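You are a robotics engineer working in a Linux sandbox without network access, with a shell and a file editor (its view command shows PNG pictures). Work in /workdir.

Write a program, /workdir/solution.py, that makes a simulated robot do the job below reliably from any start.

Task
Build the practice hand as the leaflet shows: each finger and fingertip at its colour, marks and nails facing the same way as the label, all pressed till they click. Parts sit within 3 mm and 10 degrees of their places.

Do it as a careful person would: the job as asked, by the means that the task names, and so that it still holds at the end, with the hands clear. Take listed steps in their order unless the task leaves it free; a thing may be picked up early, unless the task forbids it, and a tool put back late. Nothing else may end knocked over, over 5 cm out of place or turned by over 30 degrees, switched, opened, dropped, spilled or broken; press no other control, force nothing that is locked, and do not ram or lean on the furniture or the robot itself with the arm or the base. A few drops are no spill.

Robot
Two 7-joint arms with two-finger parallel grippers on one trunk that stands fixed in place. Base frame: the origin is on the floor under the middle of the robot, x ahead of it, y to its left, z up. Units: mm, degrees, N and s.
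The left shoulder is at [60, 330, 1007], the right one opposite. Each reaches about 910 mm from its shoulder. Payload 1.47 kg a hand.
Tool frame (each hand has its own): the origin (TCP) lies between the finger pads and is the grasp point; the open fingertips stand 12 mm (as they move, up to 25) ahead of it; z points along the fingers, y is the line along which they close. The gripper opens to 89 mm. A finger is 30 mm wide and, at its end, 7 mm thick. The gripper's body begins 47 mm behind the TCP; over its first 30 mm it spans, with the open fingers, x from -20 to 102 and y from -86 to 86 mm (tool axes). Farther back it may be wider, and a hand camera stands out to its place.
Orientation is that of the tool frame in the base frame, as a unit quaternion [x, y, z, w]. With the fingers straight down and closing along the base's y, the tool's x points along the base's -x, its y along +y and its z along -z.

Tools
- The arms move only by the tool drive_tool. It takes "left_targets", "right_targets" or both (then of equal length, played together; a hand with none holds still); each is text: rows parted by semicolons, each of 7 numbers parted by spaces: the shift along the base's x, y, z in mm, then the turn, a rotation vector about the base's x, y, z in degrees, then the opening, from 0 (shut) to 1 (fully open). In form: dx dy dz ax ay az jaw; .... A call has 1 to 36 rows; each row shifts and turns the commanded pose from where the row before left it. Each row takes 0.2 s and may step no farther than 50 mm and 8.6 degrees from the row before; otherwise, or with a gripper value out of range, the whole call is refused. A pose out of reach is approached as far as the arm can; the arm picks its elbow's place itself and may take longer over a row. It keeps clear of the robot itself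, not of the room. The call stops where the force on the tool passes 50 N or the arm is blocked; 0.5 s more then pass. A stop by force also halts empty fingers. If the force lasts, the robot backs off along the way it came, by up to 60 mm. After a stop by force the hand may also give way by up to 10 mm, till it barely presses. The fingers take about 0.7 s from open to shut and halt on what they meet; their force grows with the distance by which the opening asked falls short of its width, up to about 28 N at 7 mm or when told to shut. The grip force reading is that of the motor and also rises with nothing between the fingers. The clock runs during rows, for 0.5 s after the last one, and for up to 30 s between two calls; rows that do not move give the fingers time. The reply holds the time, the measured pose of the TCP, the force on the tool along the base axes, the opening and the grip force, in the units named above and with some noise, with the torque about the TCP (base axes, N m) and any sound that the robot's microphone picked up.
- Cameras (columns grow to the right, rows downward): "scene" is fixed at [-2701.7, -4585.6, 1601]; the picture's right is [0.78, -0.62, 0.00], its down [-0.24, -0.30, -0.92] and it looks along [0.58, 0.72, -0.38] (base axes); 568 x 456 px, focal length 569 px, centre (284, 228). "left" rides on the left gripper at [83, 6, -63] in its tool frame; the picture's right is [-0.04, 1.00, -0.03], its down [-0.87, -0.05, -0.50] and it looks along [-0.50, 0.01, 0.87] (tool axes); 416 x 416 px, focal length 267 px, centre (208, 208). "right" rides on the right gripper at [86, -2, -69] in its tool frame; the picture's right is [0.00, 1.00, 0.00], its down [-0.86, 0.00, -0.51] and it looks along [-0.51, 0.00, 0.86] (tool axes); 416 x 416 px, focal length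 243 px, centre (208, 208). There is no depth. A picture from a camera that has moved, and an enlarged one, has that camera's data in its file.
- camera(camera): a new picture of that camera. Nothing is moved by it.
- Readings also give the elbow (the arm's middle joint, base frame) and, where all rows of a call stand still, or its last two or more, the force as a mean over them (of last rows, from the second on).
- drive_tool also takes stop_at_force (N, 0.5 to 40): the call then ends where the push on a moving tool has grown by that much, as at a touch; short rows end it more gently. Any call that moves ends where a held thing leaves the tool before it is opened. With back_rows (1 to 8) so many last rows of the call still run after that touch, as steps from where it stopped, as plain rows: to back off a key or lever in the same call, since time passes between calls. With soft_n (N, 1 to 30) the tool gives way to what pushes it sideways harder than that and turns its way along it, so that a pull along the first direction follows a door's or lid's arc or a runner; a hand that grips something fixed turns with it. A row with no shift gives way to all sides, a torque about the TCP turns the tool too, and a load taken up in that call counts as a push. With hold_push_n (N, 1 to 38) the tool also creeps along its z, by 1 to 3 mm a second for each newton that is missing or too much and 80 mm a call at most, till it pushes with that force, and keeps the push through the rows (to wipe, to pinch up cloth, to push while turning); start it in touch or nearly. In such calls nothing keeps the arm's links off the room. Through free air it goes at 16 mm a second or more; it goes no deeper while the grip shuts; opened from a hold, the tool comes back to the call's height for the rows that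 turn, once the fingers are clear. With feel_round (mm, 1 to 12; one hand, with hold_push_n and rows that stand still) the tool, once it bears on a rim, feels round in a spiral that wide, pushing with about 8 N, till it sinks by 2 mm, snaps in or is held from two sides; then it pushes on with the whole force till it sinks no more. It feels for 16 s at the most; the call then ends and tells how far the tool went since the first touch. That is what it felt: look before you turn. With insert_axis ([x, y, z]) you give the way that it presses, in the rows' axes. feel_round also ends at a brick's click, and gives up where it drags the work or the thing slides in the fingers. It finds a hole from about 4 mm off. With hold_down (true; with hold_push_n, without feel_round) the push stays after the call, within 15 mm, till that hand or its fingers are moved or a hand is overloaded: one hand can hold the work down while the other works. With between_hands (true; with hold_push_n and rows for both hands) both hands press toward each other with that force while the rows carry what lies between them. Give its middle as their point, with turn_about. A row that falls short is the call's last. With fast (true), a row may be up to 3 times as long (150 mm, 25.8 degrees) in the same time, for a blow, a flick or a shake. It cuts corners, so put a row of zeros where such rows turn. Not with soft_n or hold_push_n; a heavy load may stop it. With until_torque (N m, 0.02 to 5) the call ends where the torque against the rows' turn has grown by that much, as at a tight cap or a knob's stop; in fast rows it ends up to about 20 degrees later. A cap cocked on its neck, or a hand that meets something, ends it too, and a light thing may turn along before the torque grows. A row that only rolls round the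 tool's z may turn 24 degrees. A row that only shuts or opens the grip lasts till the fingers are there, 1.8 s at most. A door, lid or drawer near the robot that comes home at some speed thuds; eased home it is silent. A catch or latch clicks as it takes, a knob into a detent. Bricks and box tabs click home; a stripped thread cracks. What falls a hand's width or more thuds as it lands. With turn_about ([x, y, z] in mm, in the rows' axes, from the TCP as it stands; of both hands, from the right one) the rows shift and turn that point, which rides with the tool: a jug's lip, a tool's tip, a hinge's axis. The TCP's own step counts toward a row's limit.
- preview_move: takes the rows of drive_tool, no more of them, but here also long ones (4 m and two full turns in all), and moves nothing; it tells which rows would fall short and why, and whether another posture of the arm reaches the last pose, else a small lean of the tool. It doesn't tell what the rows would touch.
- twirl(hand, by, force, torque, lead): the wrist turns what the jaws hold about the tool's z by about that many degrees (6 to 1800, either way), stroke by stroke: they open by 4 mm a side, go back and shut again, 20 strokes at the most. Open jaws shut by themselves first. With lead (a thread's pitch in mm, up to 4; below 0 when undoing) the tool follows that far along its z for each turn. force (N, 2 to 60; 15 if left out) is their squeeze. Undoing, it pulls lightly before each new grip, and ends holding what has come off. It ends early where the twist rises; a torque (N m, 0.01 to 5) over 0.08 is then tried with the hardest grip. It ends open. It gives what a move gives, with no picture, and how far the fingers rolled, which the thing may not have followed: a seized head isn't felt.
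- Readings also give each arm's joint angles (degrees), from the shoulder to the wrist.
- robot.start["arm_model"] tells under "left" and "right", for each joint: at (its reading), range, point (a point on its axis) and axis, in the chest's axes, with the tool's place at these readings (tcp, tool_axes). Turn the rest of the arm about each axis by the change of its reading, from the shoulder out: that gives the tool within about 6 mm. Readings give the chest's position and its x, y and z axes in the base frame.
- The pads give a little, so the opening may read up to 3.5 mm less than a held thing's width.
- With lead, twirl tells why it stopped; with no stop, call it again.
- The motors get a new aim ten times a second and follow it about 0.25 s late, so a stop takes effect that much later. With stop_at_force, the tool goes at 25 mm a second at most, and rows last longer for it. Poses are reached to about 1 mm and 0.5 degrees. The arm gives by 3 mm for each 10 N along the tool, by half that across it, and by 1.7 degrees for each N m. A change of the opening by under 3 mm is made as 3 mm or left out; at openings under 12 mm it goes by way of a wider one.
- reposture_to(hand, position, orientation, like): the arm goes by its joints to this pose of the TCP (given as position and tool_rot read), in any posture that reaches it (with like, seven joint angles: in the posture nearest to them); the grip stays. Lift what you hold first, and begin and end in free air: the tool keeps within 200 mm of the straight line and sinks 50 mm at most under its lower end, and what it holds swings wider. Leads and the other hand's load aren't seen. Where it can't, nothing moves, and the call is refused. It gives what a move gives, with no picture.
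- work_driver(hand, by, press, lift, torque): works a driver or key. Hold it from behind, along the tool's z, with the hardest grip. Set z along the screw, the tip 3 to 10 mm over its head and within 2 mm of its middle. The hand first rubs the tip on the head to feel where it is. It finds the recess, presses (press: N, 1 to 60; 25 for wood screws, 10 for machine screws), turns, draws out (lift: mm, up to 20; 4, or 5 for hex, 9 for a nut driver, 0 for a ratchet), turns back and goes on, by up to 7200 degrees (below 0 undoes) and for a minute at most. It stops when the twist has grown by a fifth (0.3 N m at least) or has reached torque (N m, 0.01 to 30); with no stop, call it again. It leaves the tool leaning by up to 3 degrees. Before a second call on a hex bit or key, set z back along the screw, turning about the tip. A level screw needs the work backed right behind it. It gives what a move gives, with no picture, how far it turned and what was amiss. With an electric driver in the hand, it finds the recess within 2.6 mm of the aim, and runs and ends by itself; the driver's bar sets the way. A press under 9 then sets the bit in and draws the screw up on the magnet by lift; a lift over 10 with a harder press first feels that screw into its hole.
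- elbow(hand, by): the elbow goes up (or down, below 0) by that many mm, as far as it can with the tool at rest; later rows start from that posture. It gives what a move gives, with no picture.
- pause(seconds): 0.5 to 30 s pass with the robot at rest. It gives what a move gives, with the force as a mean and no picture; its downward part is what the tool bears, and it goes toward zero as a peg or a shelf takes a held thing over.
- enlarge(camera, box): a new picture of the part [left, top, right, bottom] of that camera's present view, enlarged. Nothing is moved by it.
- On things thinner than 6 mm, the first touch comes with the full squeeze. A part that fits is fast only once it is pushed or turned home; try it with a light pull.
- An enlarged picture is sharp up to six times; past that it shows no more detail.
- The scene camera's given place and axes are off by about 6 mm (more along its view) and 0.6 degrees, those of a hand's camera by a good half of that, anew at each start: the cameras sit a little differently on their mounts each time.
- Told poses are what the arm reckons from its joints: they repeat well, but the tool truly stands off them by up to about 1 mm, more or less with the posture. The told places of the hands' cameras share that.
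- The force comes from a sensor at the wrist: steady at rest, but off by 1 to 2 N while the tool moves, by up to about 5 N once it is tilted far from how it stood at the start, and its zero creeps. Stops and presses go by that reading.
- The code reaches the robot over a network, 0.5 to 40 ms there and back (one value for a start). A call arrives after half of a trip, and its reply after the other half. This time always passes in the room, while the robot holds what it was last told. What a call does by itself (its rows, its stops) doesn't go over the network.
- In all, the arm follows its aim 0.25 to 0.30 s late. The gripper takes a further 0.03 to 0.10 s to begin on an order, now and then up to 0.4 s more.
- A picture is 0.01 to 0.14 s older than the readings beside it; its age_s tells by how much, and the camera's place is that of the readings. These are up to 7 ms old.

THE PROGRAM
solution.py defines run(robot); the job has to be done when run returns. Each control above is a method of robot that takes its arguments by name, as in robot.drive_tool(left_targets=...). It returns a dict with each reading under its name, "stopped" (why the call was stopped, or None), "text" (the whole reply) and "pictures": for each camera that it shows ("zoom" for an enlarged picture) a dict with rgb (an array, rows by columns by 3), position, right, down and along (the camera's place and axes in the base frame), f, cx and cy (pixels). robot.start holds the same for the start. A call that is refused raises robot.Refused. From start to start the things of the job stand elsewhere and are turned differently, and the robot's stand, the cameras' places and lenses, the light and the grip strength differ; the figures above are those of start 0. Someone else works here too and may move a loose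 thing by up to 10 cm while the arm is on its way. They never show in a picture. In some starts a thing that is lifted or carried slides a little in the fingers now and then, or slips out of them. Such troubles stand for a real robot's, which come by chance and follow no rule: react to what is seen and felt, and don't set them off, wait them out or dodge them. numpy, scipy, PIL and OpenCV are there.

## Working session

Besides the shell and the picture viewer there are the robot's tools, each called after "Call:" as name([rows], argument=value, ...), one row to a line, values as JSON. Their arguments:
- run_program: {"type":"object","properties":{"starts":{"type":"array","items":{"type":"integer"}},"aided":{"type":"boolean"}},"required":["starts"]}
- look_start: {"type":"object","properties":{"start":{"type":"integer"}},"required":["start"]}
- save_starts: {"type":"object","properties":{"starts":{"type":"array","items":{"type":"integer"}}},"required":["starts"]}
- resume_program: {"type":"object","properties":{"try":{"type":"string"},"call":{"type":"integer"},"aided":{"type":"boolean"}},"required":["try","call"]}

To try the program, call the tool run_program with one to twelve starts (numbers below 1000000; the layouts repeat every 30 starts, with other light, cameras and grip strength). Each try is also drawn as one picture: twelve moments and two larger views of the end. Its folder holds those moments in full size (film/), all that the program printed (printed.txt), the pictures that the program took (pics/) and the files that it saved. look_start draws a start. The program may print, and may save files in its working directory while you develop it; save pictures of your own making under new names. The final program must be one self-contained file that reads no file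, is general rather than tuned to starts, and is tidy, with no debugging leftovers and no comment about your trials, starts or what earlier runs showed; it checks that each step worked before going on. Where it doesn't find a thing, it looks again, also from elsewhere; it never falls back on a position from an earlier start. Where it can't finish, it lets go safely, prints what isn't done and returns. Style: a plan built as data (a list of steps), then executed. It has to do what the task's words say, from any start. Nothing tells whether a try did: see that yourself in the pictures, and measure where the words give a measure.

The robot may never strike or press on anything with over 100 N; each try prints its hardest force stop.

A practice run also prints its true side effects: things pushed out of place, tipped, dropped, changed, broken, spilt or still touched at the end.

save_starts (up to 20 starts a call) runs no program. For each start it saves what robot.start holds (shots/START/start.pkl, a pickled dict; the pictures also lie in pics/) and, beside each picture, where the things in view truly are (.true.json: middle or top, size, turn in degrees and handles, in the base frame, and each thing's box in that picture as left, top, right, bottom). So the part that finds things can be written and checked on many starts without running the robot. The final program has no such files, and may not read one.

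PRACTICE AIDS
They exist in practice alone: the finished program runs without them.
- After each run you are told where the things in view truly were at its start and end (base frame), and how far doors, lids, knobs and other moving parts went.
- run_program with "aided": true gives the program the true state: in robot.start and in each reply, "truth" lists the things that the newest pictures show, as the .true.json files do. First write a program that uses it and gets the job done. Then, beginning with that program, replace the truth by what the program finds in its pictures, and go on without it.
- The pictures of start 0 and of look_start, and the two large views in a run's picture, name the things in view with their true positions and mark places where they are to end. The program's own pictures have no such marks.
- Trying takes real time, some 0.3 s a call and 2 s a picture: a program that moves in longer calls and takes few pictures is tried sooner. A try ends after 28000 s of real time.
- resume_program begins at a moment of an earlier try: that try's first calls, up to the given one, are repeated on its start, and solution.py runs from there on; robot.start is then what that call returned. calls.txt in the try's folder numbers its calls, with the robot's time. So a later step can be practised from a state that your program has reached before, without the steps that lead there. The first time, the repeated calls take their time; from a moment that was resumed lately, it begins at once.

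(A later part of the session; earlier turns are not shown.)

View /workdir/pics/m.png

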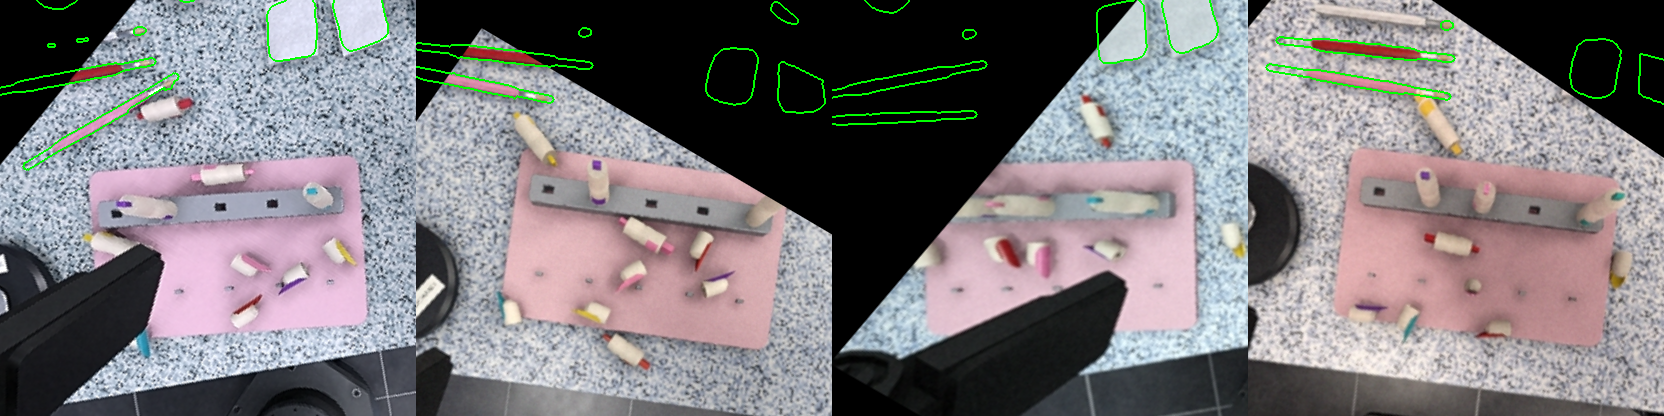

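```bash
cd /workdir && export OMP_NUM_THREADS=1; (nohup nice python3 dev/foc.py crowd,wedge "range(100)" > /tmp/foc_c.txt 2>&1 &) ; sleep 3; cp -r src /tmp/src_050
```

```text
(no output)
```

Call:
run_program(starts=[80,81,82,83,84,85,86,87,88,89,102,103], aided=true)

```text
start 80: the program ran to its end; ended at 1247 s after 535 calls; force stops 0; side effects: none; picture: runs/050_start80/film.png
truly, at the start (base frame, mm): practice hand stand middle [599.0, 315.0, 783.0], turned 15.0 degrees; plastic palm middle [481.0, 566.0, 782.0], turned 39.0 degrees; plastic thumb middle [709.0, 57.0, 769.0], turned -68.0 degrees; plastic index finger middle [686.0, 169.0, 772.0], turned 69.0 degrees; plastic long finger middle [627.0, -2.0, 807.0], turned -80.0 degrees; plastic ring finger middle [623.0, 148.0, 804.0], turned -95.0 degrees; plastic little finger middle [624.0, 98.0, 797.0], turned 87.0 degrees; red fingertip middle [577.0, 144.0, 774.0], turned -64.0 degrees; yellow fingertip middle [590.0, -78.0, 768.0], turned -75.0 degrees; teal fingertip middle [584.0, 221.0, 774.0], turned 99.0 degrees; purple fingertip middle [585.0, 47.0, 774.0], turned 153.0 degrees; pink fingertip middle [572.0, 110.0, 774.0], turned -91.0 degrees; grey parts board middle [514.0, 505.0, 769.0], turned -99.0 degrees; pink parts board middle [584.0, 97.0, 769.0], turned -89.0 degrees; gel brush middle [715.0, 257.0, 765.0], turned -87.0 degrees; practice nail middle [716.0, 469.0, 771.0], turned -114.0 degrees
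truly, at the end (base frame, mm): practice hand stand middle [599.0, 315.0, 783.0], turned 14.0 degrees; plastic palm middle [583.0, 311.0, 840.0], turned 14.0 degrees; plastic thumb middle [534.0, 298.0, 868.0], turned 15.0 degrees; plastic index finger middle [565.0, 306.0, 920.0], turned 14.0 degrees; plastic long finger middle [587.0, 312.0, 924.0], turned 13.0 degrees; plastic ring finger middle [610.0, 318.0, 922.0], turned 15.0 degrees; plastic little finger middle [632.0, 324.0, 914.0], turned 14.0 degrees; red fingertip middle [534.0, 298.0, 904.0], turned 15.0 degrees; yellow fingertip middle [565.0, 306.0, 964.0], turned 14.0 degrees; teal fingertip middle [587.0, 312.0, 973.0], turned 15.0 degrees; purple fingertip middle [610.0, 318.0, 968.0], turned 15.0 degrees; pink fingertip middle [632.0, 323.0, 953.0], turned 12.0 degrees; grey parts board middle [514.0, 505.0, 769.0], turned -99.0 degrees
truly, parts that move: acetone pump slides from 0 (shut) to 8 (open) mm: -0 at the start, -0 to -0 on the way, -0 at the end
palm: there was no room to take it
yellow finger: the grip missed it
All steps are done.
real 1970s cpu 254s 293MB

start 81: the program ran to its end; ended at 1223 s after 509 calls; force stops 0; side effects: none; picture: runs/050_start81/film.png
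truly, at the start (base frame, mm): practice hand stand middle [612.0, 41.0, 784.0], turned -82.0 degrees; plastic palm middle [609.0, 248.0, 781.0], turned 64.0 degrees; plastic thumb middle [606.0, -123.0, 775.0], turned -73.0 degrees; plastic index finger middle [690.0, -100.0, 803.0], turned 92.0 degrees; plastic long finger middle [670.0, -300.0, 807.0], turned -93.0 degrees; plastic ring finger middle [665.0, -155.0, 804.0], turned 91.0 degrees; plastic little finger middle [764.0, -248.0, 769.0], turned -32.0 degrees; red fingertip middle [655.0, -82.0, 775.0], turned -172.0 degrees; yellow fingertip middle [612.0, -363.0, 769.0], turned -45.0 degrees; teal fingertip middle [656.0, -246.0, 775.0], turned 110.0 degrees; purple fingertip middle [575.0, -169.0, 775.0], turned 176.0 degrees; pink fingertip middle [630.0, -155.0, 775.0], turned -153.0 degrees; grey parts board middle [723.0, 235.0, 770.0], turned -131.0 degrees; gel brush middle [773.0, -110.0, 765.0], turned -90.0 degrees; pink parts board middle [653.0, -201.0, 770.0], turned -88.0 degrees; practice nail middle [839.0, 164.0, 772.0], turned -87.0 degrees
truly, at the end (base frame, mm): practice hand stand middle [616.0, 35.0, 784.0], turned -74.0 degrees; plastic palm middle [612.0, 50.0, 841.0], turned -74.0 degrees; plastic thumb middle [598.0, 100.0, 869.0], turned -74.0 degrees; plastic index finger middle [607.0, 68.0, 921.0], turned -73.0 degrees; plastic long finger middle [613.0, 46.0, 925.0], turned -74.0 degrees; plastic ring finger middle [620.0, 24.0, 923.0], turned -74.0 degrees; plastic little finger middle [626.0, 2.0, 915.0], turned -72.0 degrees; red fingertip middle [597.0, 100.0, 905.0], turned -74.0 degrees; yellow fingertip middle [607.0, 68.0, 965.0], turned -74.0 degrees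; teal fingertip middle [613.0, 46.0, 974.0], turned -74.0 degrees; purple fingertip middle [619.0, 24.0, 969.0], turned -74.0 degrees; pink fingertip middle [626.0, 2.0, 954.0], turned -72.0 degrees
truly, parts that move: acetone pump slides from 0 (shut) to 8 (open) mm: -0 at the start, -0 to -0 on the way, -0 at the end
palm: the stand has moved
All steps are done.
real 1925s cpu 244s 292MB

start 82: the program ran to its end; ended at 1350 s after 550 calls; force stops 0; side effects: ph right on the floor; ph thumb tip on the floor; ph long tip on the floor; ph little on the floor; ph little tip on the floor; picture: runs/050_start82/film.png
truly, at the start (base frame, mm): practice hand stand middle [679.0, -3.0, 792.0], turned 144.0 degrees; plastic palm middle [729.0, 217.0, 791.0], turned 60.0 degrees; plastic thumb middle [659.0, -216.0, 783.0], turned -16.0 degrees; plastic index finger middle [779.0, -203.0, 777.0], turned 125.0 degrees; plastic long finger middle [684.0, -345.0, 816.0], turned -97.0 degrees; plastic ring finger middle [703.0, -196.0, 813.0], turned 85.0 degrees; plastic little finger middle [696.0, -246.0, 806.0], turned 173.0 degrees; red fingertip middle [576.0, -254.0, 783.0], turned -179.0 degrees; yellow fingertip middle [633.0, -383.0, 777.0], turned -100.0 degrees; teal fingertip middle [581.0, -170.0, 783.0], turned -118.0 degrees; purple fingertip middle [591.0, -136.0, 783.0], turned -5.0 degrees; pink fingertip middle [617.0, -236.0, 792.0], turned -97.0 degrees; pink parts board middle [657.0, -241.0, 778.0], turned -97.0 degrees; grey parts board middle [747.0, 168.0, 778.0], turned -104.0 degrees
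truly, at the end (base frame, mm): practice hand stand middle [630.0, 18.0, 792.0], turned 127.0 degrees; plastic palm middle [640.0, 6.0, 849.0], turned 127.0 degrees; plastic thumb middle [671.0, -35.0, 876.0], turned 128.0 degrees; plastic index finger middle [651.0, -9.0, 928.0], turned 129.0 degrees; plastic ring finger middle [690.0, -526.0, 777.0], turned 140.0 degrees; plastic little finger middle [-92.0, 348.0, 53.0], turned 82.0 degrees; red fingertip middle [285.0, -25.0, 17.0], turned -166.0 degrees; teal fingertip middle [401.0, 517.0, 17.0], turned -174.0 degrees; purple fingertip middle [601.0, 49.0, 796.0], turned 7.0 degrees; pink fingertip middle [352.0, 76.0, 17.0], turned 99.0 degrees
truly, parts that move: acetone pump slides from 0 (shut) to 8 (open) mm: -0 at the start, -0 to -0 on the way, -0 at the end
pink finger: it is still wedged in the rack
pink finger: the pink finger is no longer in the grip
pink finger: the right arm did not get there (None)
Stopped: the pink finger is nowhere to be seen. Not done: fit part pink finger, fit part purple finger, fit part teal tip, fit part yellow tip, fit part red tip, fit part pink tip, fit part purple tip, put stand back, inspect
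real 1989s cpu 247s 398MB

start 83: the program ran to its end; ended at 1682 s after 712 calls; force stops 1, the hardest at 61 N; side effects: none; picture: runs/050_start83/film.png
truly, at the start (base frame, mm): practice hand stand middle [709.0, 214.0, 791.0], turned 160.0 degrees; plastic palm middle [579.0, 471.0, 790.0], turned 155.0 degrees; plastic thumb middle [669.0, -78.0, 782.0], turned -47.0 degrees; plastic index finger middle [760.0, 58.0, 782.0], turned 176.0 degrees; plastic long finger middle [694.0, -127.0, 815.0], turned -99.0 degrees; plastic ring finger middle [719.0, 21.0, 812.0], turned -99.0 degrees; plastic little finger middle [676.0, 6.0, 782.0], turned 136.0 degrees; red fingertip middle [644.0, 15.0, 791.0], turned 85.0 degrees; yellow fingertip middle [574.0, -141.0, 782.0], turned -68.0 degrees; teal fingertip middle [590.0, 120.0, 776.0], turned 67.0 degrees; purple fingertip middle [608.0, 6.0, 782.0], turned 110.0 degrees; pink fingertip middle [633.0, -31.0, 782.0], turned 140.0 degrees; pink parts board middle [671.0, -21.0, 777.0], turned -99.0 degrees; grey parts board middle [618.0, 432.0, 777.0], turned -59.0 degrees
truly, at the end (base frame, mm): practice hand stand middle [669.0, 221.0, 791.0], turned 170.0 degrees; plastic palm middle [685.0, 219.0, 848.0], turned 171.0 degrees; plastic thumb middle [735.0, 211.0, 875.0], turned 172.0 degrees; plastic index finger middle [703.0, 216.0, 927.0], turned 171.0 degrees; plastic long finger middle [680.0, 219.0, 932.0], turned 169.0 degrees; plastic ring finger middle [658.0, 223.0, 929.0], turned 173.0 degrees; plastic little finger middle [635.0, 226.0, 922.0], turned 171.0 degrees; red fingertip middle [735.0, 211.0, 912.0], turned 170.0 degrees; yellow fingertip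 middle [703.0, 216.0, 972.0], turned 170.0 degrees; teal fingertip middle [681.0, 220.0, 981.0], turned 169.0 degrees; purple fingertip middle [658.0, 223.0, 976.0], turned 171.0 degrees; pink fingertip middle [636.0, 226.0, 961.0], turned 171.0 degrees
truly, parts that move: acetone pump slides from 0 (shut) to 8 (open) mm: -0 at the start, -0 to -0 on the way, -0 at the end
yellow finger: there was no room to take it
teal tip: it has shifted in the grip
All steps are done.
real 2472s cpu 313s 347MB

start 84: the program ran to its end; ended at 2022 s after 773 calls; force stops 0; side effects: none; picture: runs/050_start84/film.png
truly, at the start (base frame, mm): practice hand stand middle [615.0, 125.0, 781.0], turned -99.0 degrees; plastic palm middle [568.0, 365.0, 780.0], turned 107.0 degrees; plastic thumb middle [757.0, -1.0, 767.0], turned -171.0 degrees; plastic index finger middle [673.0, -30.0, 800.0], turned -83.0 degrees; plastic long finger middle [697.0, -228.0, 805.0], turned -83.0 degrees; plastic ring finger middle [679.0, -79.0, 802.0], turned -87.0 degrees; plastic little finger middle [661.0, -139.0, 772.0], turned -3.0 degrees; red fingertip middle [634.0, -86.0, 772.0], turned -67.0 degrees; yellow fingertip middle [621.0, -146.0, 772.0], turned -39.0 degrees; teal fingertip middle [590.0, -12.0, 781.0], turned 87.0 degrees; purple fingertip middle [611.0, -189.0, 781.0], turned -83.0 degrees; pink fingertip middle [633.0, -255.0, 772.0], turned 61.0 degrees; grey parts board middle [547.0, 321.0, 767.0], turned -90.0 degrees; pink parts board middle [645.0, -134.0, 767.0], turned -83.0 degrees
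truly, at the end (base frame, mm): practice hand stand middle [650.0, 118.0, 781.0], turned -103.0 degrees; plastic palm middle [654.0, 133.0, 838.0], turned -104.0 degrees; plastic thumb middle [666.0, 183.0, 865.0], turned -104.0 degrees; plastic index finger middle [659.0, 151.0, 917.0], turned -105.0 degrees; plastic long finger middle [653.0, 129.0, 922.0], turned -106.0 degrees; plastic ring finger middle [648.0, 107.0, 919.0], turned -103.0 degrees; plastic little finger middle [642.0, 84.0, 912.0], turned -103.0 degrees; red fingertip middle [666.0, 183.0, 902.0], turned -104.0 degrees; yellow fingertip middle [658.0, 152.0, 962.0], turned -104.0 degrees; teal fingertip middle [653.0, 129.0, 971.0], turned -104.0 degrees; purple fingertip middle [647.0, 107.0, 966.0], turned -104.0 degrees; pink fingertip middle [642.0, 85.0, 951.0], turned -104.0 degrees; practice hand leaflet middle [503.0, 683.0, 890.0], turned -77.0 degrees; grey parts board middle [547.0, 321.0, 767.0], turned -90.0 degrees
truly, parts that move: acetone pump slides from 0 (shut) to 8 (open) mm: -0 at the start, -0 to -0 on the way, -0 at the end
palm: it has shifted in the grip
palm: the stand has moved
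palm: it would not go in
pink finger: there was no room to take it
All steps are done.
real 2674s cpu 271s 347MB

start 85: the program ran to its end; ended at 1909 s after 826 calls; force stops 0; side effects: none; picture: runs/050_start85/film.png
truly, at the start (base frame, mm): practice hand stand middle [639.0, -20.0, 775.0], turned 177.0 degrees; plastic palm middle [660.0, 175.0, 814.0], turned -164.0 degrees; plastic thumb middle [612.0, -333.0, 767.0], turned 123.0 degrees; plastic index finger middle [645.0, -158.0, 767.0], turned -30.0 degrees; plastic long finger middle [646.0, -366.0, 799.0], turned -97.0 degrees; plastic ring finger middle [665.0, -217.0, 797.0], turned -97.0 degrees; plastic little finger middle [623.0, -256.0, 767.0], turned 179.0 degrees; red fingertip middle [527.0, -189.0, 759.0], turned 123.0 degrees; yellow fingertip middle [541.0, -335.0, 766.0], turned 8.0 degrees; teal fingertip middle [564.0, -164.0, 766.0], turned -53.0 degrees; purple fingertip middle [494.0, -257.0, 760.0], turned -41.0 degrees; pink fingertip middle [545.0, -233.0, 766.0], turned 174.0 degrees; grey parts board middle [624.0, 207.0, 761.0], turned -101.0 degrees; pink parts board middle [619.0, -261.0, 762.0], turned -97.0 degrees
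truly, at the end (base frame, mm): practice hand stand middle [602.0, -5.0, 775.0], turned 169.0 degrees; plastic palm middle [617.0, -8.0, 832.0], turned 169.0 degrees; plastic thumb middle [668.0, -18.0, 860.0], turned 168.0 degrees; plastic index finger middle [636.0, -12.0, 912.0], turned 169.0 degrees; plastic long finger middle [613.0, -7.0, 916.0], turned 169.0 degrees; plastic ring finger middle [591.0, -3.0, 914.0], turned 169.0 degrees; plastic little finger middle [568.0, 1.0, 906.0], turned 169.0 degrees; red fingertip middle [668.0, -18.0, 896.0], turned 168.0 degrees; yellow fingertip middle [636.0, -12.0, 956.0], turned 170.0 degrees; teal fingertip middle [613.0, -7.0, 965.0], turned 169.0 degrees; purple fingertip middle [590.0, -3.0, 960.0], turned 170.0 degrees; pink fingertip middle [569.0, 1.0, 945.0], turned 169.0 degrees
truly, parts that move: acetone pump slides from 0 (shut) to 8 (open) mm: -0 at the start, -0 to -0 on the way, -0 at the end
red finger: the red finger is no longer in the grip
pink finger: the pink finger is no longer in the grip
pink finger: there was no room to take it
purple tip: the purple tip is no longer in the grip
All steps are done.
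real 2621s cpu 329s 285MB

start 86: the program ran to its end; ended at 1529 s after 672 calls; force stops 0; side effects: none; picture: runs/050_start86/film.png
truly, at the start (base frame, mm): practice hand stand middle [593.0, 259.0, 780.0], turned 53.0 degrees; plastic palm middle [491.0, 510.0, 780.0], turned 79.0 degrees; plastic thumb middle [667.0, -103.0, 766.0], turned -72.0 degrees; plastic index finger middle [629.0, 151.0, 800.0], turned -73.0 degrees; plastic long finger middle [692.0, -39.0, 804.0], turned -72.0 degrees; plastic ring finger middle [645.0, 103.0, 802.0], turned 101.0 degrees; plastic little finger middle [748.0, 70.0, 766.0], turned 156.0 degrees; red fingertip middle [582.0, 63.0, 781.0], turned 94.0 degrees; yellow fingertip middle [627.0, 29.0, 771.0], turned 27.0 degrees; teal fingertip middle [658.0, -61.0, 771.0], turned 150.0 degrees; purple fingertip middle [577.0, 9.0, 771.0], turned 97.0 degrees; pink fingertip middle [584.0, 103.0, 771.0], turned -173.0 degrees; grey parts board middle [507.0, 444.0, 766.0], turned -84.0 degrees; gel brush middle [730.0, 242.0, 762.0], turned -80.0 degrees; pink parts board middle [622.0, 44.0, 767.0], turned -72.0 degrees
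truly, at the end (base frame, mm): practice hand stand middle [595.0, 260.0, 780.0], turned 49.0 degrees; plastic palm middle [585.0, 248.0, 837.0], turned 50.0 degrees; plastic thumb middle [552.0, 209.0, 865.0], turned 48.0 degrees; plastic index finger middle [573.0, 234.0, 917.0], turned 49.0 degrees; plastic long finger middle [587.0, 251.0, 922.0], turned 48.0 degrees; plastic ring finger middle [602.0, 269.0, 919.0], turned 52.0 degrees; plastic little finger middle [617.0, 286.0, 912.0], turned 48.0 degrees; red fingertip middle [552.0, 208.0, 901.0], turned 47.0 degrees; yellow fingertip middle [573.0, 233.0, 961.0], turned 51.0 degrees; teal fingertip middle [588.0, 251.0, 970.0], turned 46.0 degrees; purple fingertip middle [603.0, 269.0, 965.0], turned 50.0 degrees; pink fingertip middle [618.0, 286.0, 950.0], turned 47.0 degrees; grey parts board middle [507.0, 443.0, 766.0], turned -84.0 degrees
truly, parts that move: acetone pump slides from 0 (shut) to 8 (open) mm: -0 at the start, -0 to -0 on the way, -0 at the end
pink finger: the pink finger is no longer in the grip
teal tip: it has shifted in the grip
teal tip: the teal tip is no longer in the grip
pink tip: it has shifted in the grip
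All steps are done.
real 2298s cpu 308s 294MB

start 87: the program ran to its end; ended at 1294 s after 544 calls; force stops 0; side effects: none; picture: runs/050_start87/film.png
truly, at the start (base frame, mm): practice hand stand middle [680.0, 11.0, 786.0], turned -118.0 degrees; plastic palm middle [727.0, 150.0, 785.0], turned 180.0 degrees; plastic thumb middle [609.0, -358.0, 774.0], turned -29.0 degrees; plastic index finger middle [697.0, -110.0, 774.0], turned 82.0 degrees; plastic long finger middle [651.0, -302.0, 810.0], turned -85.0 degrees; plastic ring finger middle [637.0, -153.0, 807.0], turned -85.0 degrees; plastic little finger middle [670.0, -204.0, 777.0], turned 28.0 degrees; red fingertip middle [526.0, -228.0, 777.0], turned -105.0 degrees; yellow fingertip middle [569.0, -332.0, 786.0], turned 89.0 degrees; teal fingertip middle [608.0, -188.0, 777.0], turned 142.0 degrees; purple fingertip middle [573.0, -143.0, 777.0], turned -18.0 degrees; pink fingertip middle [520.0, -139.0, 777.0], turned -120.0 degrees; pink parts board middle [602.0, -206.0, 772.0], turned -85.0 degrees
truly, at the end (base frame, mm): practice hand stand middle [654.0, 4.0, 786.0], turned -122.0 degrees; plastic palm middle [663.0, 18.0, 843.0], turned -122.0 degrees; plastic thumb middle [690.0, 61.0, 870.0], turned -122.0 degrees; plastic index finger middle [673.0, 34.0, 922.0], turned -121.0 degrees; plastic long finger middle [660.0, 14.0, 927.0], turned -123.0 degrees; plastic ring finger middle [648.0, -5.0, 924.0], turned -121.0 degrees; plastic little finger middle [636.0, -25.0, 917.0], turned -122.0 degrees; red fingertip middle [690.0, 62.0, 907.0], turned -121.0 degrees; yellow fingertip middle [672.0, 34.0, 966.0], turned -121.0 degrees;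 teal fingertip middle [660.0, 14.0, 976.0], turned -122.0 degrees; purple fingertip middle [648.0, -5.0, 970.0], turned -122.0 degrees; pink fingertip middle [636.0, -25.0, 955.0], turned -119.0 degrees
truly, parts that move: acetone pump slides from 0 (shut) to 8 (open) mm: -0 at the start, -0 to -0 on the way, -0 at the end
palm: the stand has moved
pink finger: it did not click
All steps are done.
real 2044s cpu 259s 298MB

start 88: the program ran to its end; ended at 712 s after 258 calls; force stops 0; side effects: ph thumb on the floor; ph index tip on the floor; ph long tip on the floor; ph ring tip on the floor; gel brush was pushed out of place; gel brush was pushed out of place; picture: runs/050_start88/film.png
truly, at the start (base frame, mm): practice hand stand middle [666.0, -2.0, 790.0], turned -43.0 degrees; plastic palm middle [719.0, 117.0, 829.0], turned -14.0 degrees; plastic thumb middle [597.0, -231.0, 775.0], turned 143.0 degrees; plastic index finger middle [803.0, -142.0, 781.0], turned 48.0 degrees; plastic long finger middle [726.0, -353.0, 814.0], turned -8.0 degrees; plastic ring finger middle [746.0, -205.0, 811.0], turned -98.0 degrees; plastic little finger middle [710.0, -249.0, 781.0], turned -29.0 degrees; red fingertip middle [694.0, -300.0, 781.0], turned -119.0 degrees; yellow fingertip middle [637.0, -196.0, 781.0], turned 157.0 degrees; teal fingertip middle [641.0, -116.0, 781.0], turned 104.0 degrees; purple fingertip middle [663.0, -322.0, 781.0], turned 18.0 degrees; pink fingertip middle [670.0, -231.0, 781.0], turned -151.0 degrees; pink parts board middle [700.0, -249.0, 776.0], turned -98.0 degrees
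truly, at the end (base frame, mm): practice hand stand middle [657.0, -40.0, 790.0], turned -39.0 degrees; plastic palm middle [644.0, -30.0, 847.0], turned -39.0 degrees; plastic thumb middle [696.0, -200.0, 16.0], turned 90.0 degrees; plastic ring finger middle [637.0, -188.0, 782.0], turned -51.0 degrees; plastic little finger middle [709.0, -251.0, 782.0], turned 132.0 degrees; red fingertip middle [571.0, -526.0, 775.0], turned -119.0 degrees; yellow fingertip middle [338.0, -164.0, 15.0], turned -166.0 degrees; teal fingertip middle [99.0, -471.0, 15.0], turned 121.0 degrees; purple fingertip middle [447.0, -735.0, 15.0], turned 4.0 degrees; pink fingertip middle [703.0, -213.0, 781.0], turned 142.0 degrees
truly, parts that move: acetone pump slides from 0 (shut) to 8 (open) mm: -0 at the start, -0 to -0 on the way, -0 at the end
Stopped: the yellow finger is nowhere to be seen. Not done: fit part yellow finger, fit part red finger, fit part pink finger, fit part purple finger, fit part teal tip, fit part yellow tip, fit part red tip, fit part pink tip, fit part purple tip, put stand back, inspect
real 1272s cpu 169s 274MB

start 89: the program ran to its end; ended at 1222 s after 512 calls; force stops 0; side effects: none; picture: runs/050_start89/film.png
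truly, at the start (base frame, mm): practice hand stand middle [544.0, 158.0, 782.0], turned 104.0 degrees; plastic palm middle [559.0, 412.0, 782.0], turned 39.0 degrees; plastic thumb middle [738.0, -12.0, 768.0], turned -165.0 degrees; plastic index finger middle [602.0, 26.0, 774.0], turned -17.0 degrees; plastic long finger middle [647.0, -171.0, 806.0], turned -86.0 degrees; plastic ring finger middle [637.0, -21.0, 804.0], turned -86.0 degrees; plastic little finger middle [673.0, -73.0, 774.0], turned -172.0 degrees; red fingertip middle [540.0, -99.0, 773.0], turned 33.0 degrees; yellow fingertip middle [593.0, -186.0, 773.0], turned -53.0 degrees; teal fingertip middle [511.0, 11.0, 773.0], turned -81.0 degrees; purple fingertip middle [571.0, -137.0, 773.0], turned -150.0 degrees; pink fingertip middle [581.0, -100.0, 773.0], turned -30.0 degrees; grey parts board middle [532.0, 367.0, 768.0], turned -92.0 degrees; pink parts board middle [601.0, -74.0, 769.0], turned -86.0 degrees
truly, at the end (base frame, mm): practice hand stand middle [551.0, 152.0, 782.0], turned 109.0 degrees; plastic palm middle [556.0, 137.0, 839.0], turned 109.0 degrees; plastic thumb middle [572.0, 88.0, 867.0], turned 111.0 degrees; plastic index finger middle [562.0, 119.0, 919.0], turned 107.0 degrees; plastic long finger middle [554.0, 141.0, 923.0], turned 109.0 degrees; plastic ring finger middle [547.0, 163.0, 921.0], turned 109.0 degrees; plastic little finger middle [539.0, 184.0, 913.0], turned 109.0 degrees; red fingertip middle [573.0, 88.0, 903.0], turned 109.0 degrees; yellow fingertip middle [562.0, 119.0, 963.0], turned 109.0 degrees; teal fingertip middle [555.0, 141.0, 972.0], turned 109.0 degrees; purple fingertip middle [547.0, 163.0, 967.0], turned 108.0 degrees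; pink fingertip middle [540.0, 185.0, 952.0], turned 108.0 degrees; grey parts board middle [532.0, 367.0, 768.0], turned -92.0 degrees; practice hand leaflet middle [463.0, 708.0, 892.0], turned -83.0 degrees
All steps are done.
real 1974s cpu 239s 293MB

start 102: the program ran to its end; ended at 1533 s after 645 calls; force stops 0; side effects: none; picture: runs/050_start102/film.png
truly, at the start (base frame, mm): practice hand stand middle [640.0, 282.0, 777.0], turned -67.0 degrees; plastic palm middle [544.0, 430.0, 776.0], turned -91.0 degrees; plastic thumb middle [664.0, -82.0, 768.0], turned -93.0 degrees; plastic index finger middle [648.0, 138.0, 769.0], turned -169.0 degrees; plastic long finger middle [689.0, 89.0, 801.0], turned 87.0 degrees; plastic ring finger middle [704.0, -60.0, 798.0], turned 98.0 degrees; plastic little finger middle [658.0, 31.0, 768.0], turned -31.0 degrees; red fingertip middle [590.0, 92.0, 768.0], turned -135.0 degrees; yellow fingertip middle [555.0, -89.0, 762.0], turned -174.0 degrees; teal fingertip middle [552.0, 157.0, 762.0], turned -31.0 degrees; purple fingertip middle [586.0, -38.0, 768.0], turned -84.0 degrees; pink fingertip middle [571.0, 34.0, 768.0], turned -150.0 degrees; pink parts board middle [654.0, 35.0, 763.0], turned -84.0 degrees; grey parts board middle [587.0, 471.0, 763.0], turned -110.0 degrees; cotton pad middle [849.0, -95.0, 757.0], its own corners [[812.0, -75.0, 757.0], [826.0, -124.0, 757.0], [886.0, -115.0, 757.0], [872.0, -67.0, 757.0]], 100% lying open; cotton pad middle [844.0, -26.0, 757.0], its own corners [[811.0, 0.0, 757.0], [816.0, -50.0, 757.0], [876.0, -52.0, 757.0], [871.0, -2.0, 757.0]], 100% lying open
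truly, at the end (base frame, mm): practice hand stand middle [636.0, 284.0, 777.0], turned -64.0 degrees; plastic palm middle [629.0, 298.0, 834.0], turned -64.0 degrees; plastic thumb middle [607.0, 344.0, 861.0], turned -65.0 degrees; plastic index finger middle [621.0, 315.0, 913.0], turned -63.0 degrees; plastic long finger middle [631.0, 294.0, 918.0], turned -66.0 degrees; plastic ring finger middle [641.0, 273.0, 915.0], turned -63.0 degrees; plastic little finger middle [651.0, 253.0, 908.0], turned -62.0 degrees; red fingertip middle [607.0, 344.0, 898.0], turned -64.0 degrees; yellow fingertip middle [621.0, 315.0, 958.0], turned -65.0 degrees; teal fingertip middle [631.0, 294.0, 967.0], turned -63.0 degrees; purple fingertip middle [641.0, 273.0, 962.0], turned -63.0 degrees; pink fingertip middle [651.0, 252.0, 947.0], turned -64.0 degrees; grey parts board middle [587.0, 471.0, 763.0], turned -110.0 degrees
palm: it would not go in
palm: the stand is not where it was
All steps are done.
real 2205s cpu 258s 291MB

start 103: the program ran to its end; ended at 952 s after 400 calls; force stops 0; side effects: none; picture: runs/050_start103/film.png
truly, at the start (base frame, mm): practice hand stand middle [652.0, -29.0, 778.0], turned -71.0 degrees; plastic palm middle [722.0, 100.0, 817.0], turned 165.0 degrees; plastic thumb middle [738.0, -189.0, 764.0], turned -171.0 degrees; plastic index finger middle [618.0, -220.0, 796.0], turned 67.0 degrees; plastic long finger middle [612.0, -367.0, 802.0], turned -101.0 degrees; plastic ring finger middle [651.0, -171.0, 799.0], turned -107.0 degrees; plastic little finger middle [700.0, -317.0, 764.0], turned -64.0 degrees; red fingertip middle [573.0, -209.0, 778.0], turned 78.0 degrees; yellow fingertip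 middle [561.0, -361.0, 769.0], turned 74.0 degrees; teal fingertip middle [580.0, -294.0, 769.0], turned 20.0 degrees; purple fingertip middle [582.0, -170.0, 769.0], turned -102.0 degrees; pink fingertip middle [534.0, -233.0, 769.0], turned 37.0 degrees; pink parts board middle [592.0, -262.0, 764.0], turned -101.0 degrees; grey parts board middle [731.0, 157.0, 764.0], turned -106.0 degrees; cotton pad middle [780.0, -447.0, 758.0], its own corners [[750.0, -417.0, 758.0], [748.0, -467.0, 758.0], [808.0, -478.0, 758.0], [810.0, -427.0, 758.0]], 100% lying open; instrument tray middle [714.0, -639.0, 770.0], turned -138.0 degrees
truly, at the end (base frame, mm): practice hand stand middle [652.0, -29.0, 778.0], turned -71.0 degrees; plastic palm middle [646.0, -14.0, 835.0], turned -71.0 degrees; plastic thumb middle [630.0, 35.0, 862.0], turned -72.0 degrees; plastic index finger middle [640.0, 4.0, 914.0], turned -71.0 degrees; plastic long finger middle [648.0, -18.0, 919.0], turned -70.0 degrees; plastic ring finger middle [655.0, -40.0, 916.0], turned -71.0 degrees; plastic little finger middle [663.0, -61.0, 909.0], turned -72.0 degrees; red fingertip middle [629.0, 35.0, 898.0], turned -70.0 degrees; yellow fingertip middle [640.0, 4.0, 958.0], turned -71.0 degrees; teal fingertip middle [647.0, -18.0, 967.0], turned -70.0 degrees; purple fingertip middle [655.0, -40.0, 963.0], turned -71.0 degrees; pink fingertip middle [662.0, -61.0, 948.0], turned -71.0 degrees
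truly, parts that move: acetone pump slides from 0 (shut) to 8 (open) mm: -0 at the start, -0 to -0 on the way, -0 at the end
All steps are done.
real 1709s cpu 220s 293MB
```

```bash
cd /workdir; cat dev/lg.sh; dev/lg.sh 050_start88 "teal finger" | cut -c1-210 | head -24; dev/lg.sh 050_start82 "pink finger" | cut -c1-210 | head -32; grep -n -B12 -A5 "STOP None" runs/050_start83/log.txt | cut -c1-200; grep -c . /tmp/foc_c.txt; grep -v ' ok ' /tmp/foc_c.txt | cut -c1-150; grep -c '^crowd.*\[' /tmp/foc_c.txt;  grep -c '^wedge.*\[' /tmp/foc_c.txt
```

```text
#!/bin/bash
# lg.sh run part
d=$(ls -d /workdir/runs/*$1 | tail -1)
sed -n "/PART $2/,/DONE $2/p" $d/log.txt | grep -v "jaw [1-9]" | sed 's/; the commanded pose.*measured one//; s/stopped in row [0-9]* ([a-z]* hand): //; s/{.beyond[^}]*}//; s/  */ /g; s/\[ /[/g' | awk '{k=$3 $4 $5 $7; if($3=="grip" && k==p) next; if($3=="grip") p=k; if($3=="next") p=""; print}' | cut -d' ' -f2- | cut -c1-170
270 c92 PART teal finger
270 c92 grip right w17 lean 20 twist 150 padend [7.7 -4.5 30. ] total 13.7
278 c94 REPOSTURE [9 -25 -15 105 -11 97 -4] got [8 -24 -15 105 -11 97 -4] [392.4, -429.2, 1176.7] 
279 c95 REPOSTURE [-18 -3 0 88 0 94 -18] got [-17 -3 -1 88 0 94 -18] [487.7, -471.1, 1158.7] 
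288 c98 see v25 teal finger 0.67 d[-0.2 -0.6 0.1] r[-0.3 -0.1 -7.6] err[-1 0 -1]
297 c101 feel None off [-0.7 0.7 -1. ] F [0.7 0.1 -0.1]
300 c103 jaw 0 -> 17.6 F [0.2 -0.1 0.4]
300 c104 LEVER F [0.2, -0.1, 0.4] M [0.0, 0.08, -0.01] 17.6 lean 20 [([726.0, -353.0, 814.0], 0), ([700.0, -249.0, 776.0], 0)]
300 c104 inhand v26 0.47 d[0.2 0.3 0.1] r[0.2 0.5 0.5] err[-1 -1 -1]
310 c106 ! ['heard: thud']
313 c107 LEVER F [-6.2, -8.7, 23.3] M [-0.28, 0.3, 0.45] 18.3 lean 61 [([721.0, -397.0, 813.0], 66), ([699.0, -267.0, 835.0], 26)]
313 c107 inhand v27 0.57 d[-0.1 -1.9 0.3] r[-3.5 0.6 -0.5] err[0 1 -1]
319 c109 next home [647.1 -31.2 903. ] z[0 0 100] yaw-39 lean 20 twist 83 cam low
319 c110 ! ['heard: thud, thud, thud, thud']
324 c111 REPOSTURE [-38 30 36 67 5 76 -141] got [-37 29 35 67 6 76 -142] [699.5, -398.1, 1098.1] 
326 c112 REPOSTURE [-7 34 0 51 0 95 -135] got [-7 35 0 51 0 95 -135] [675.5, -405.8, 1076.8] 
332 c114 see v28 stand 0.65 d[0.4 -0.8 -0.5] r[-0. -0. 0.1] 
335 c116 LEVER F [0.7, 0.1, 0.1] M [-0.01, 0.12, -0.03] 17.6 lean 20 [([648.0, -32.0, 958.0], 3), ([710.0, -244.0, 776.0], 0)]
335 c116 inhand v29 0.45 d[1. 0.5 -0. ] r[1. -1.7 -1.5] err[-1 0 -2]
335 c116 refine palm d[-0.4 0.3 -0.9] r[0.3 0.2 0.2]
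340 c118 feel 10.2 off [0.5 0. 10.2] F [0.9 0. 0.5]
343 c119 push 10 moved [-0.2 -0.2 -8.9] 0.2deg F [0.4 -1.2 9.8] op 17.6
343 c120 ! ['heard: snap']
346 c120 push 16 moved [0.7 0.2 -1.3] 0.3deg F [1.4 -0.5 15.6] op 17.6
766 c314 PART pink finger
766 c314 grip right w17 lean 20 twist -92 padend [1.8 -6.9 20. ] total 20.1
772 c318 see v75 pink finger 0.65 d[-0.1 0.9 0. ] r[0. 0.2 0.6] err[0 0 -2]
780 c321 feel None off [-0.1 0.4 -0.6] F [0.1 0.2 -0.6]
782 c323 jaw 0 -> 16.6 F [-1.2 2.4 1.9]
782 c324 LEVER F [-1.2, 2.4, 1.9] M [-0.05, -0.01, 0.0] 16.6 lean 20 [([697.0, -246.0, 806.0], 0), ([657.0, -241.0, 778.0], 0)]
782 c324 inhand v76 0.58 d[-0. -0.2 0.1] r[-0.3 -0.1 -0.1] err[-1 0 -2]
795 c327 LEVER F [-1.7, 5.6, 15.0] M [0.21, 0.32, 0.12] 18.5 lean 52 [([693.0, -273.0, 807.0], 21), ([655.0, -257.0, 778.0], 0)]
795 c327 inhand v77 0.30 d[-8.7 33.8 34.6] r[92.1 23.7 -0.5] err[2 -15 -8]
800 c329 SETBACK it is still wedged in the rack
802 c330 grip right w17 lean 34 twist 90 padend [-0.4 1.3 18.4] total 24.1
812 c334 see v78 pink finger 0.52 d[8.1 -20.1 9.6] r[21.9 -51.7 -165.4] err[1 -1 -8]
812 c334 grip right w17 lean 14 twist 105 padend [4. -6.9 14.9] total 0.9
816 c336 see v79 pink finger 0.52 d[2.2 -5. 1.8] r[-5.1 -2.3 3.6] err[2 -5 -7]
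816 c336 grip right w17 lean 10 twist 109 padend [4. -6.9 14.9] total 0.9
825 c339 feel None off [0.6 -0. -0.4] F [-0.4 0.8 -0.8]
827 c341 jaw 0 -> 17.0 F [-0.1 1. -0.4]
827 c342 inhand v80 0.67 d[-2.6 7.5 0.1] r[9.2 -19.6 175.4] err[2 -2 -7]
832 c344 next home [599.7 -7.7 902.1] z[-1 1 100] yaw149 lean 15 twist 62 cam low
832 c345 ! ['heard: thud, thud, thud, thud']
832 c345 STOP None the held thing left the tool
836 c345 push None the held thing left the tool moved [-68.2 200.7 145. ] 21.2deg F [-0.5 0.8 -0.7] op 0.0
836 c345 SETBACK the pink finger is no longer in the grip
836 c346 ! ['heard: thud, thud, thud, thud']
838 c346 SETBACK the pink finger is no longer in the grip
838 c346 HUNT pink finger [627.1 -89.4 1007.3]
853 c353 see v83 pink finger -0.01 REJECTED d[0. 0. 0.] r[0. 0. 0.] err[83 -45 -17]
853 c353 see v83 pink finger 0.10 REJECTED d[-161.2 55. 1.8] r[30.7 8.8 115.9] err[-61 29 -28]
853 c353 see v83 pink finger -0.01 REJECTED d[0. 0. 0.] r[0. 0. 0.] err[83 -45 -17]
872 c361 see v87 rack -0.20 REJECTED d[-3.1 -10.2 -0.1] r[0. -0. -7.4] err[66 -29 -12]
872 c361 see v87 rack 0.45 d[-26.2 -78.7 7.3] r[0.1 0.1 -21.6] err[1 2 -4]
872 c361 see v87 stand 0.67 d[-1.8 -7.8 -0. ] r[-0. -0.1 8.3] 
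198-  750 c299   jaw 24 -> 23.6 F [0.3 0.1 0.1]
199-  754 c300   feel -1.7 {'beyond': np.float64(5.442449039976665)} off [-0.2  0.9 -1.7] F [0.3 0.4 0.8]
200-  757 c302   jaw 0 -> 17.2 F [0.2 0.3 0.1]
201-  757 c303   inhand v75 0.61 d[-0.1  0.4 -0.1] r[ 0.7  0.3 -1.8] err[1 1 0]
202-  761 c305  next palm [630.5 227.7 902.9] z[  0   0 100] yaw171 lean 45 twist 142 cam low
203-  761 c306    REPOSTURE [  7  33  18  97  39  32 -65] got [  7  34  19  97  39  32 -65] [660.6, -14.6, 881.9] 
204-  764 c307    REPOSTURE [ 22  33   0  84   0  62 -24] got [ 22  33   0  85   0  62 -23] [634.6, -97.3, 885.2] 
205-  772 c309   see v76 stand 0.64  d[-0.6 -0.6  0.1] r[ 0.  -0.  -0.5] 
206-  775 c311   inhand v77 0.63 d[-0.   0.  -0.1] r[ 0.2 -0.3  0.1] err[1 0 0]
207-  775 c311   refine palm d[0.1 0.5 0.2] r[ 0.1 -0.   0.1]
208-  780 c313   feel 11.2 {'beyond': 2, 'slow': 30} off [ 0.3  0.4 11.2] F [ 0.1 -0.2  0.5]
209-  783 c314   push 6  moved [-1.1 -0.1 -1. ] 1.1deg F [-1.6 -1.5  6. ] op 17.2
210:  783 c315    STOP None stopped in row 2 (right hand): it sank and bears again, or is held from two sides; the commanded pose is now the measured one
211-  786 c315   push 6 stopped in row 2 (right hand): it sank and bears again, or is held from two sides; the commanded pose is now the measured one moved [ -0.3  -0.7 -10.3] 0.4deg F [0.4 0.2 0.3] o
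212-  789 c316   push 6  moved [-0.4  0.1 -0.2] 0.7deg F [1.  0.1 5. ] op 17.2
213-  789 c317   see v78 stand 0.58  d[-0.1 -0.2  0.4] r[-0.  -0.  -0.2] 
214-  793 c318   push 3  moved [-0.2 -0.1  0. ] 0.2deg F [1.2 0.  3.3] op 17.2
215-  794 c319   jaw 33 -> 32.8 F [ 0.1 -0.2  0.3]
158
wedge4 FAIL yellow finger 348s rack [-14  24];stand [21 25];purple tip [-21  18];stand [ 10 -12];stand [ 10 -12];rack [ 5 15];rack [  7 -19];rack [ 0 
wedge12 FAIL yellow finger 240s rack [ 0 16];rack [ 0 20];stand [-12 -10];rack [24 -4];stand [10 12];stand [ -4 -24];-;-
wedge15 FAIL yellow finger 369s rack [ 0 20];stand [-14 -24];rack [ 0 16];stand [10 17];stand [-12 -21];stand [10 17];stand [ -8 -14];stand [10 17]
wedge35 FAIL yellow finger 153s stand [19 -7];stand [15 -5];rack [ 5 15];rack [ 5 15];rack [16  3];rack [ -3 -16];rack [-3 20];rack [ -3 -16]
wedge40 FAIL yellow finger 199s rack [ 0 16];rack [10 12];rack [  8 -14];rack [  3 -16];rack [10 17];rack [  8 -14];rack [-8 23];rack [  8 -14]
wedge45 FAIL yellow finger 175s pink finger [ 8 14];pink finger [-35 -20];stand [15 -5];rack [-20  35];stand [ 12 -10];pink finger [ 0 16];rack [  8 -
wedge55 FAIL yellow finger 172s stand [-21 -25];rack [-18  21];rack [  3 -20];rack [-18  21];rack [ 35 -20];rack [-18  21];rack [  3 -20];rack [-18  2
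5
13
```

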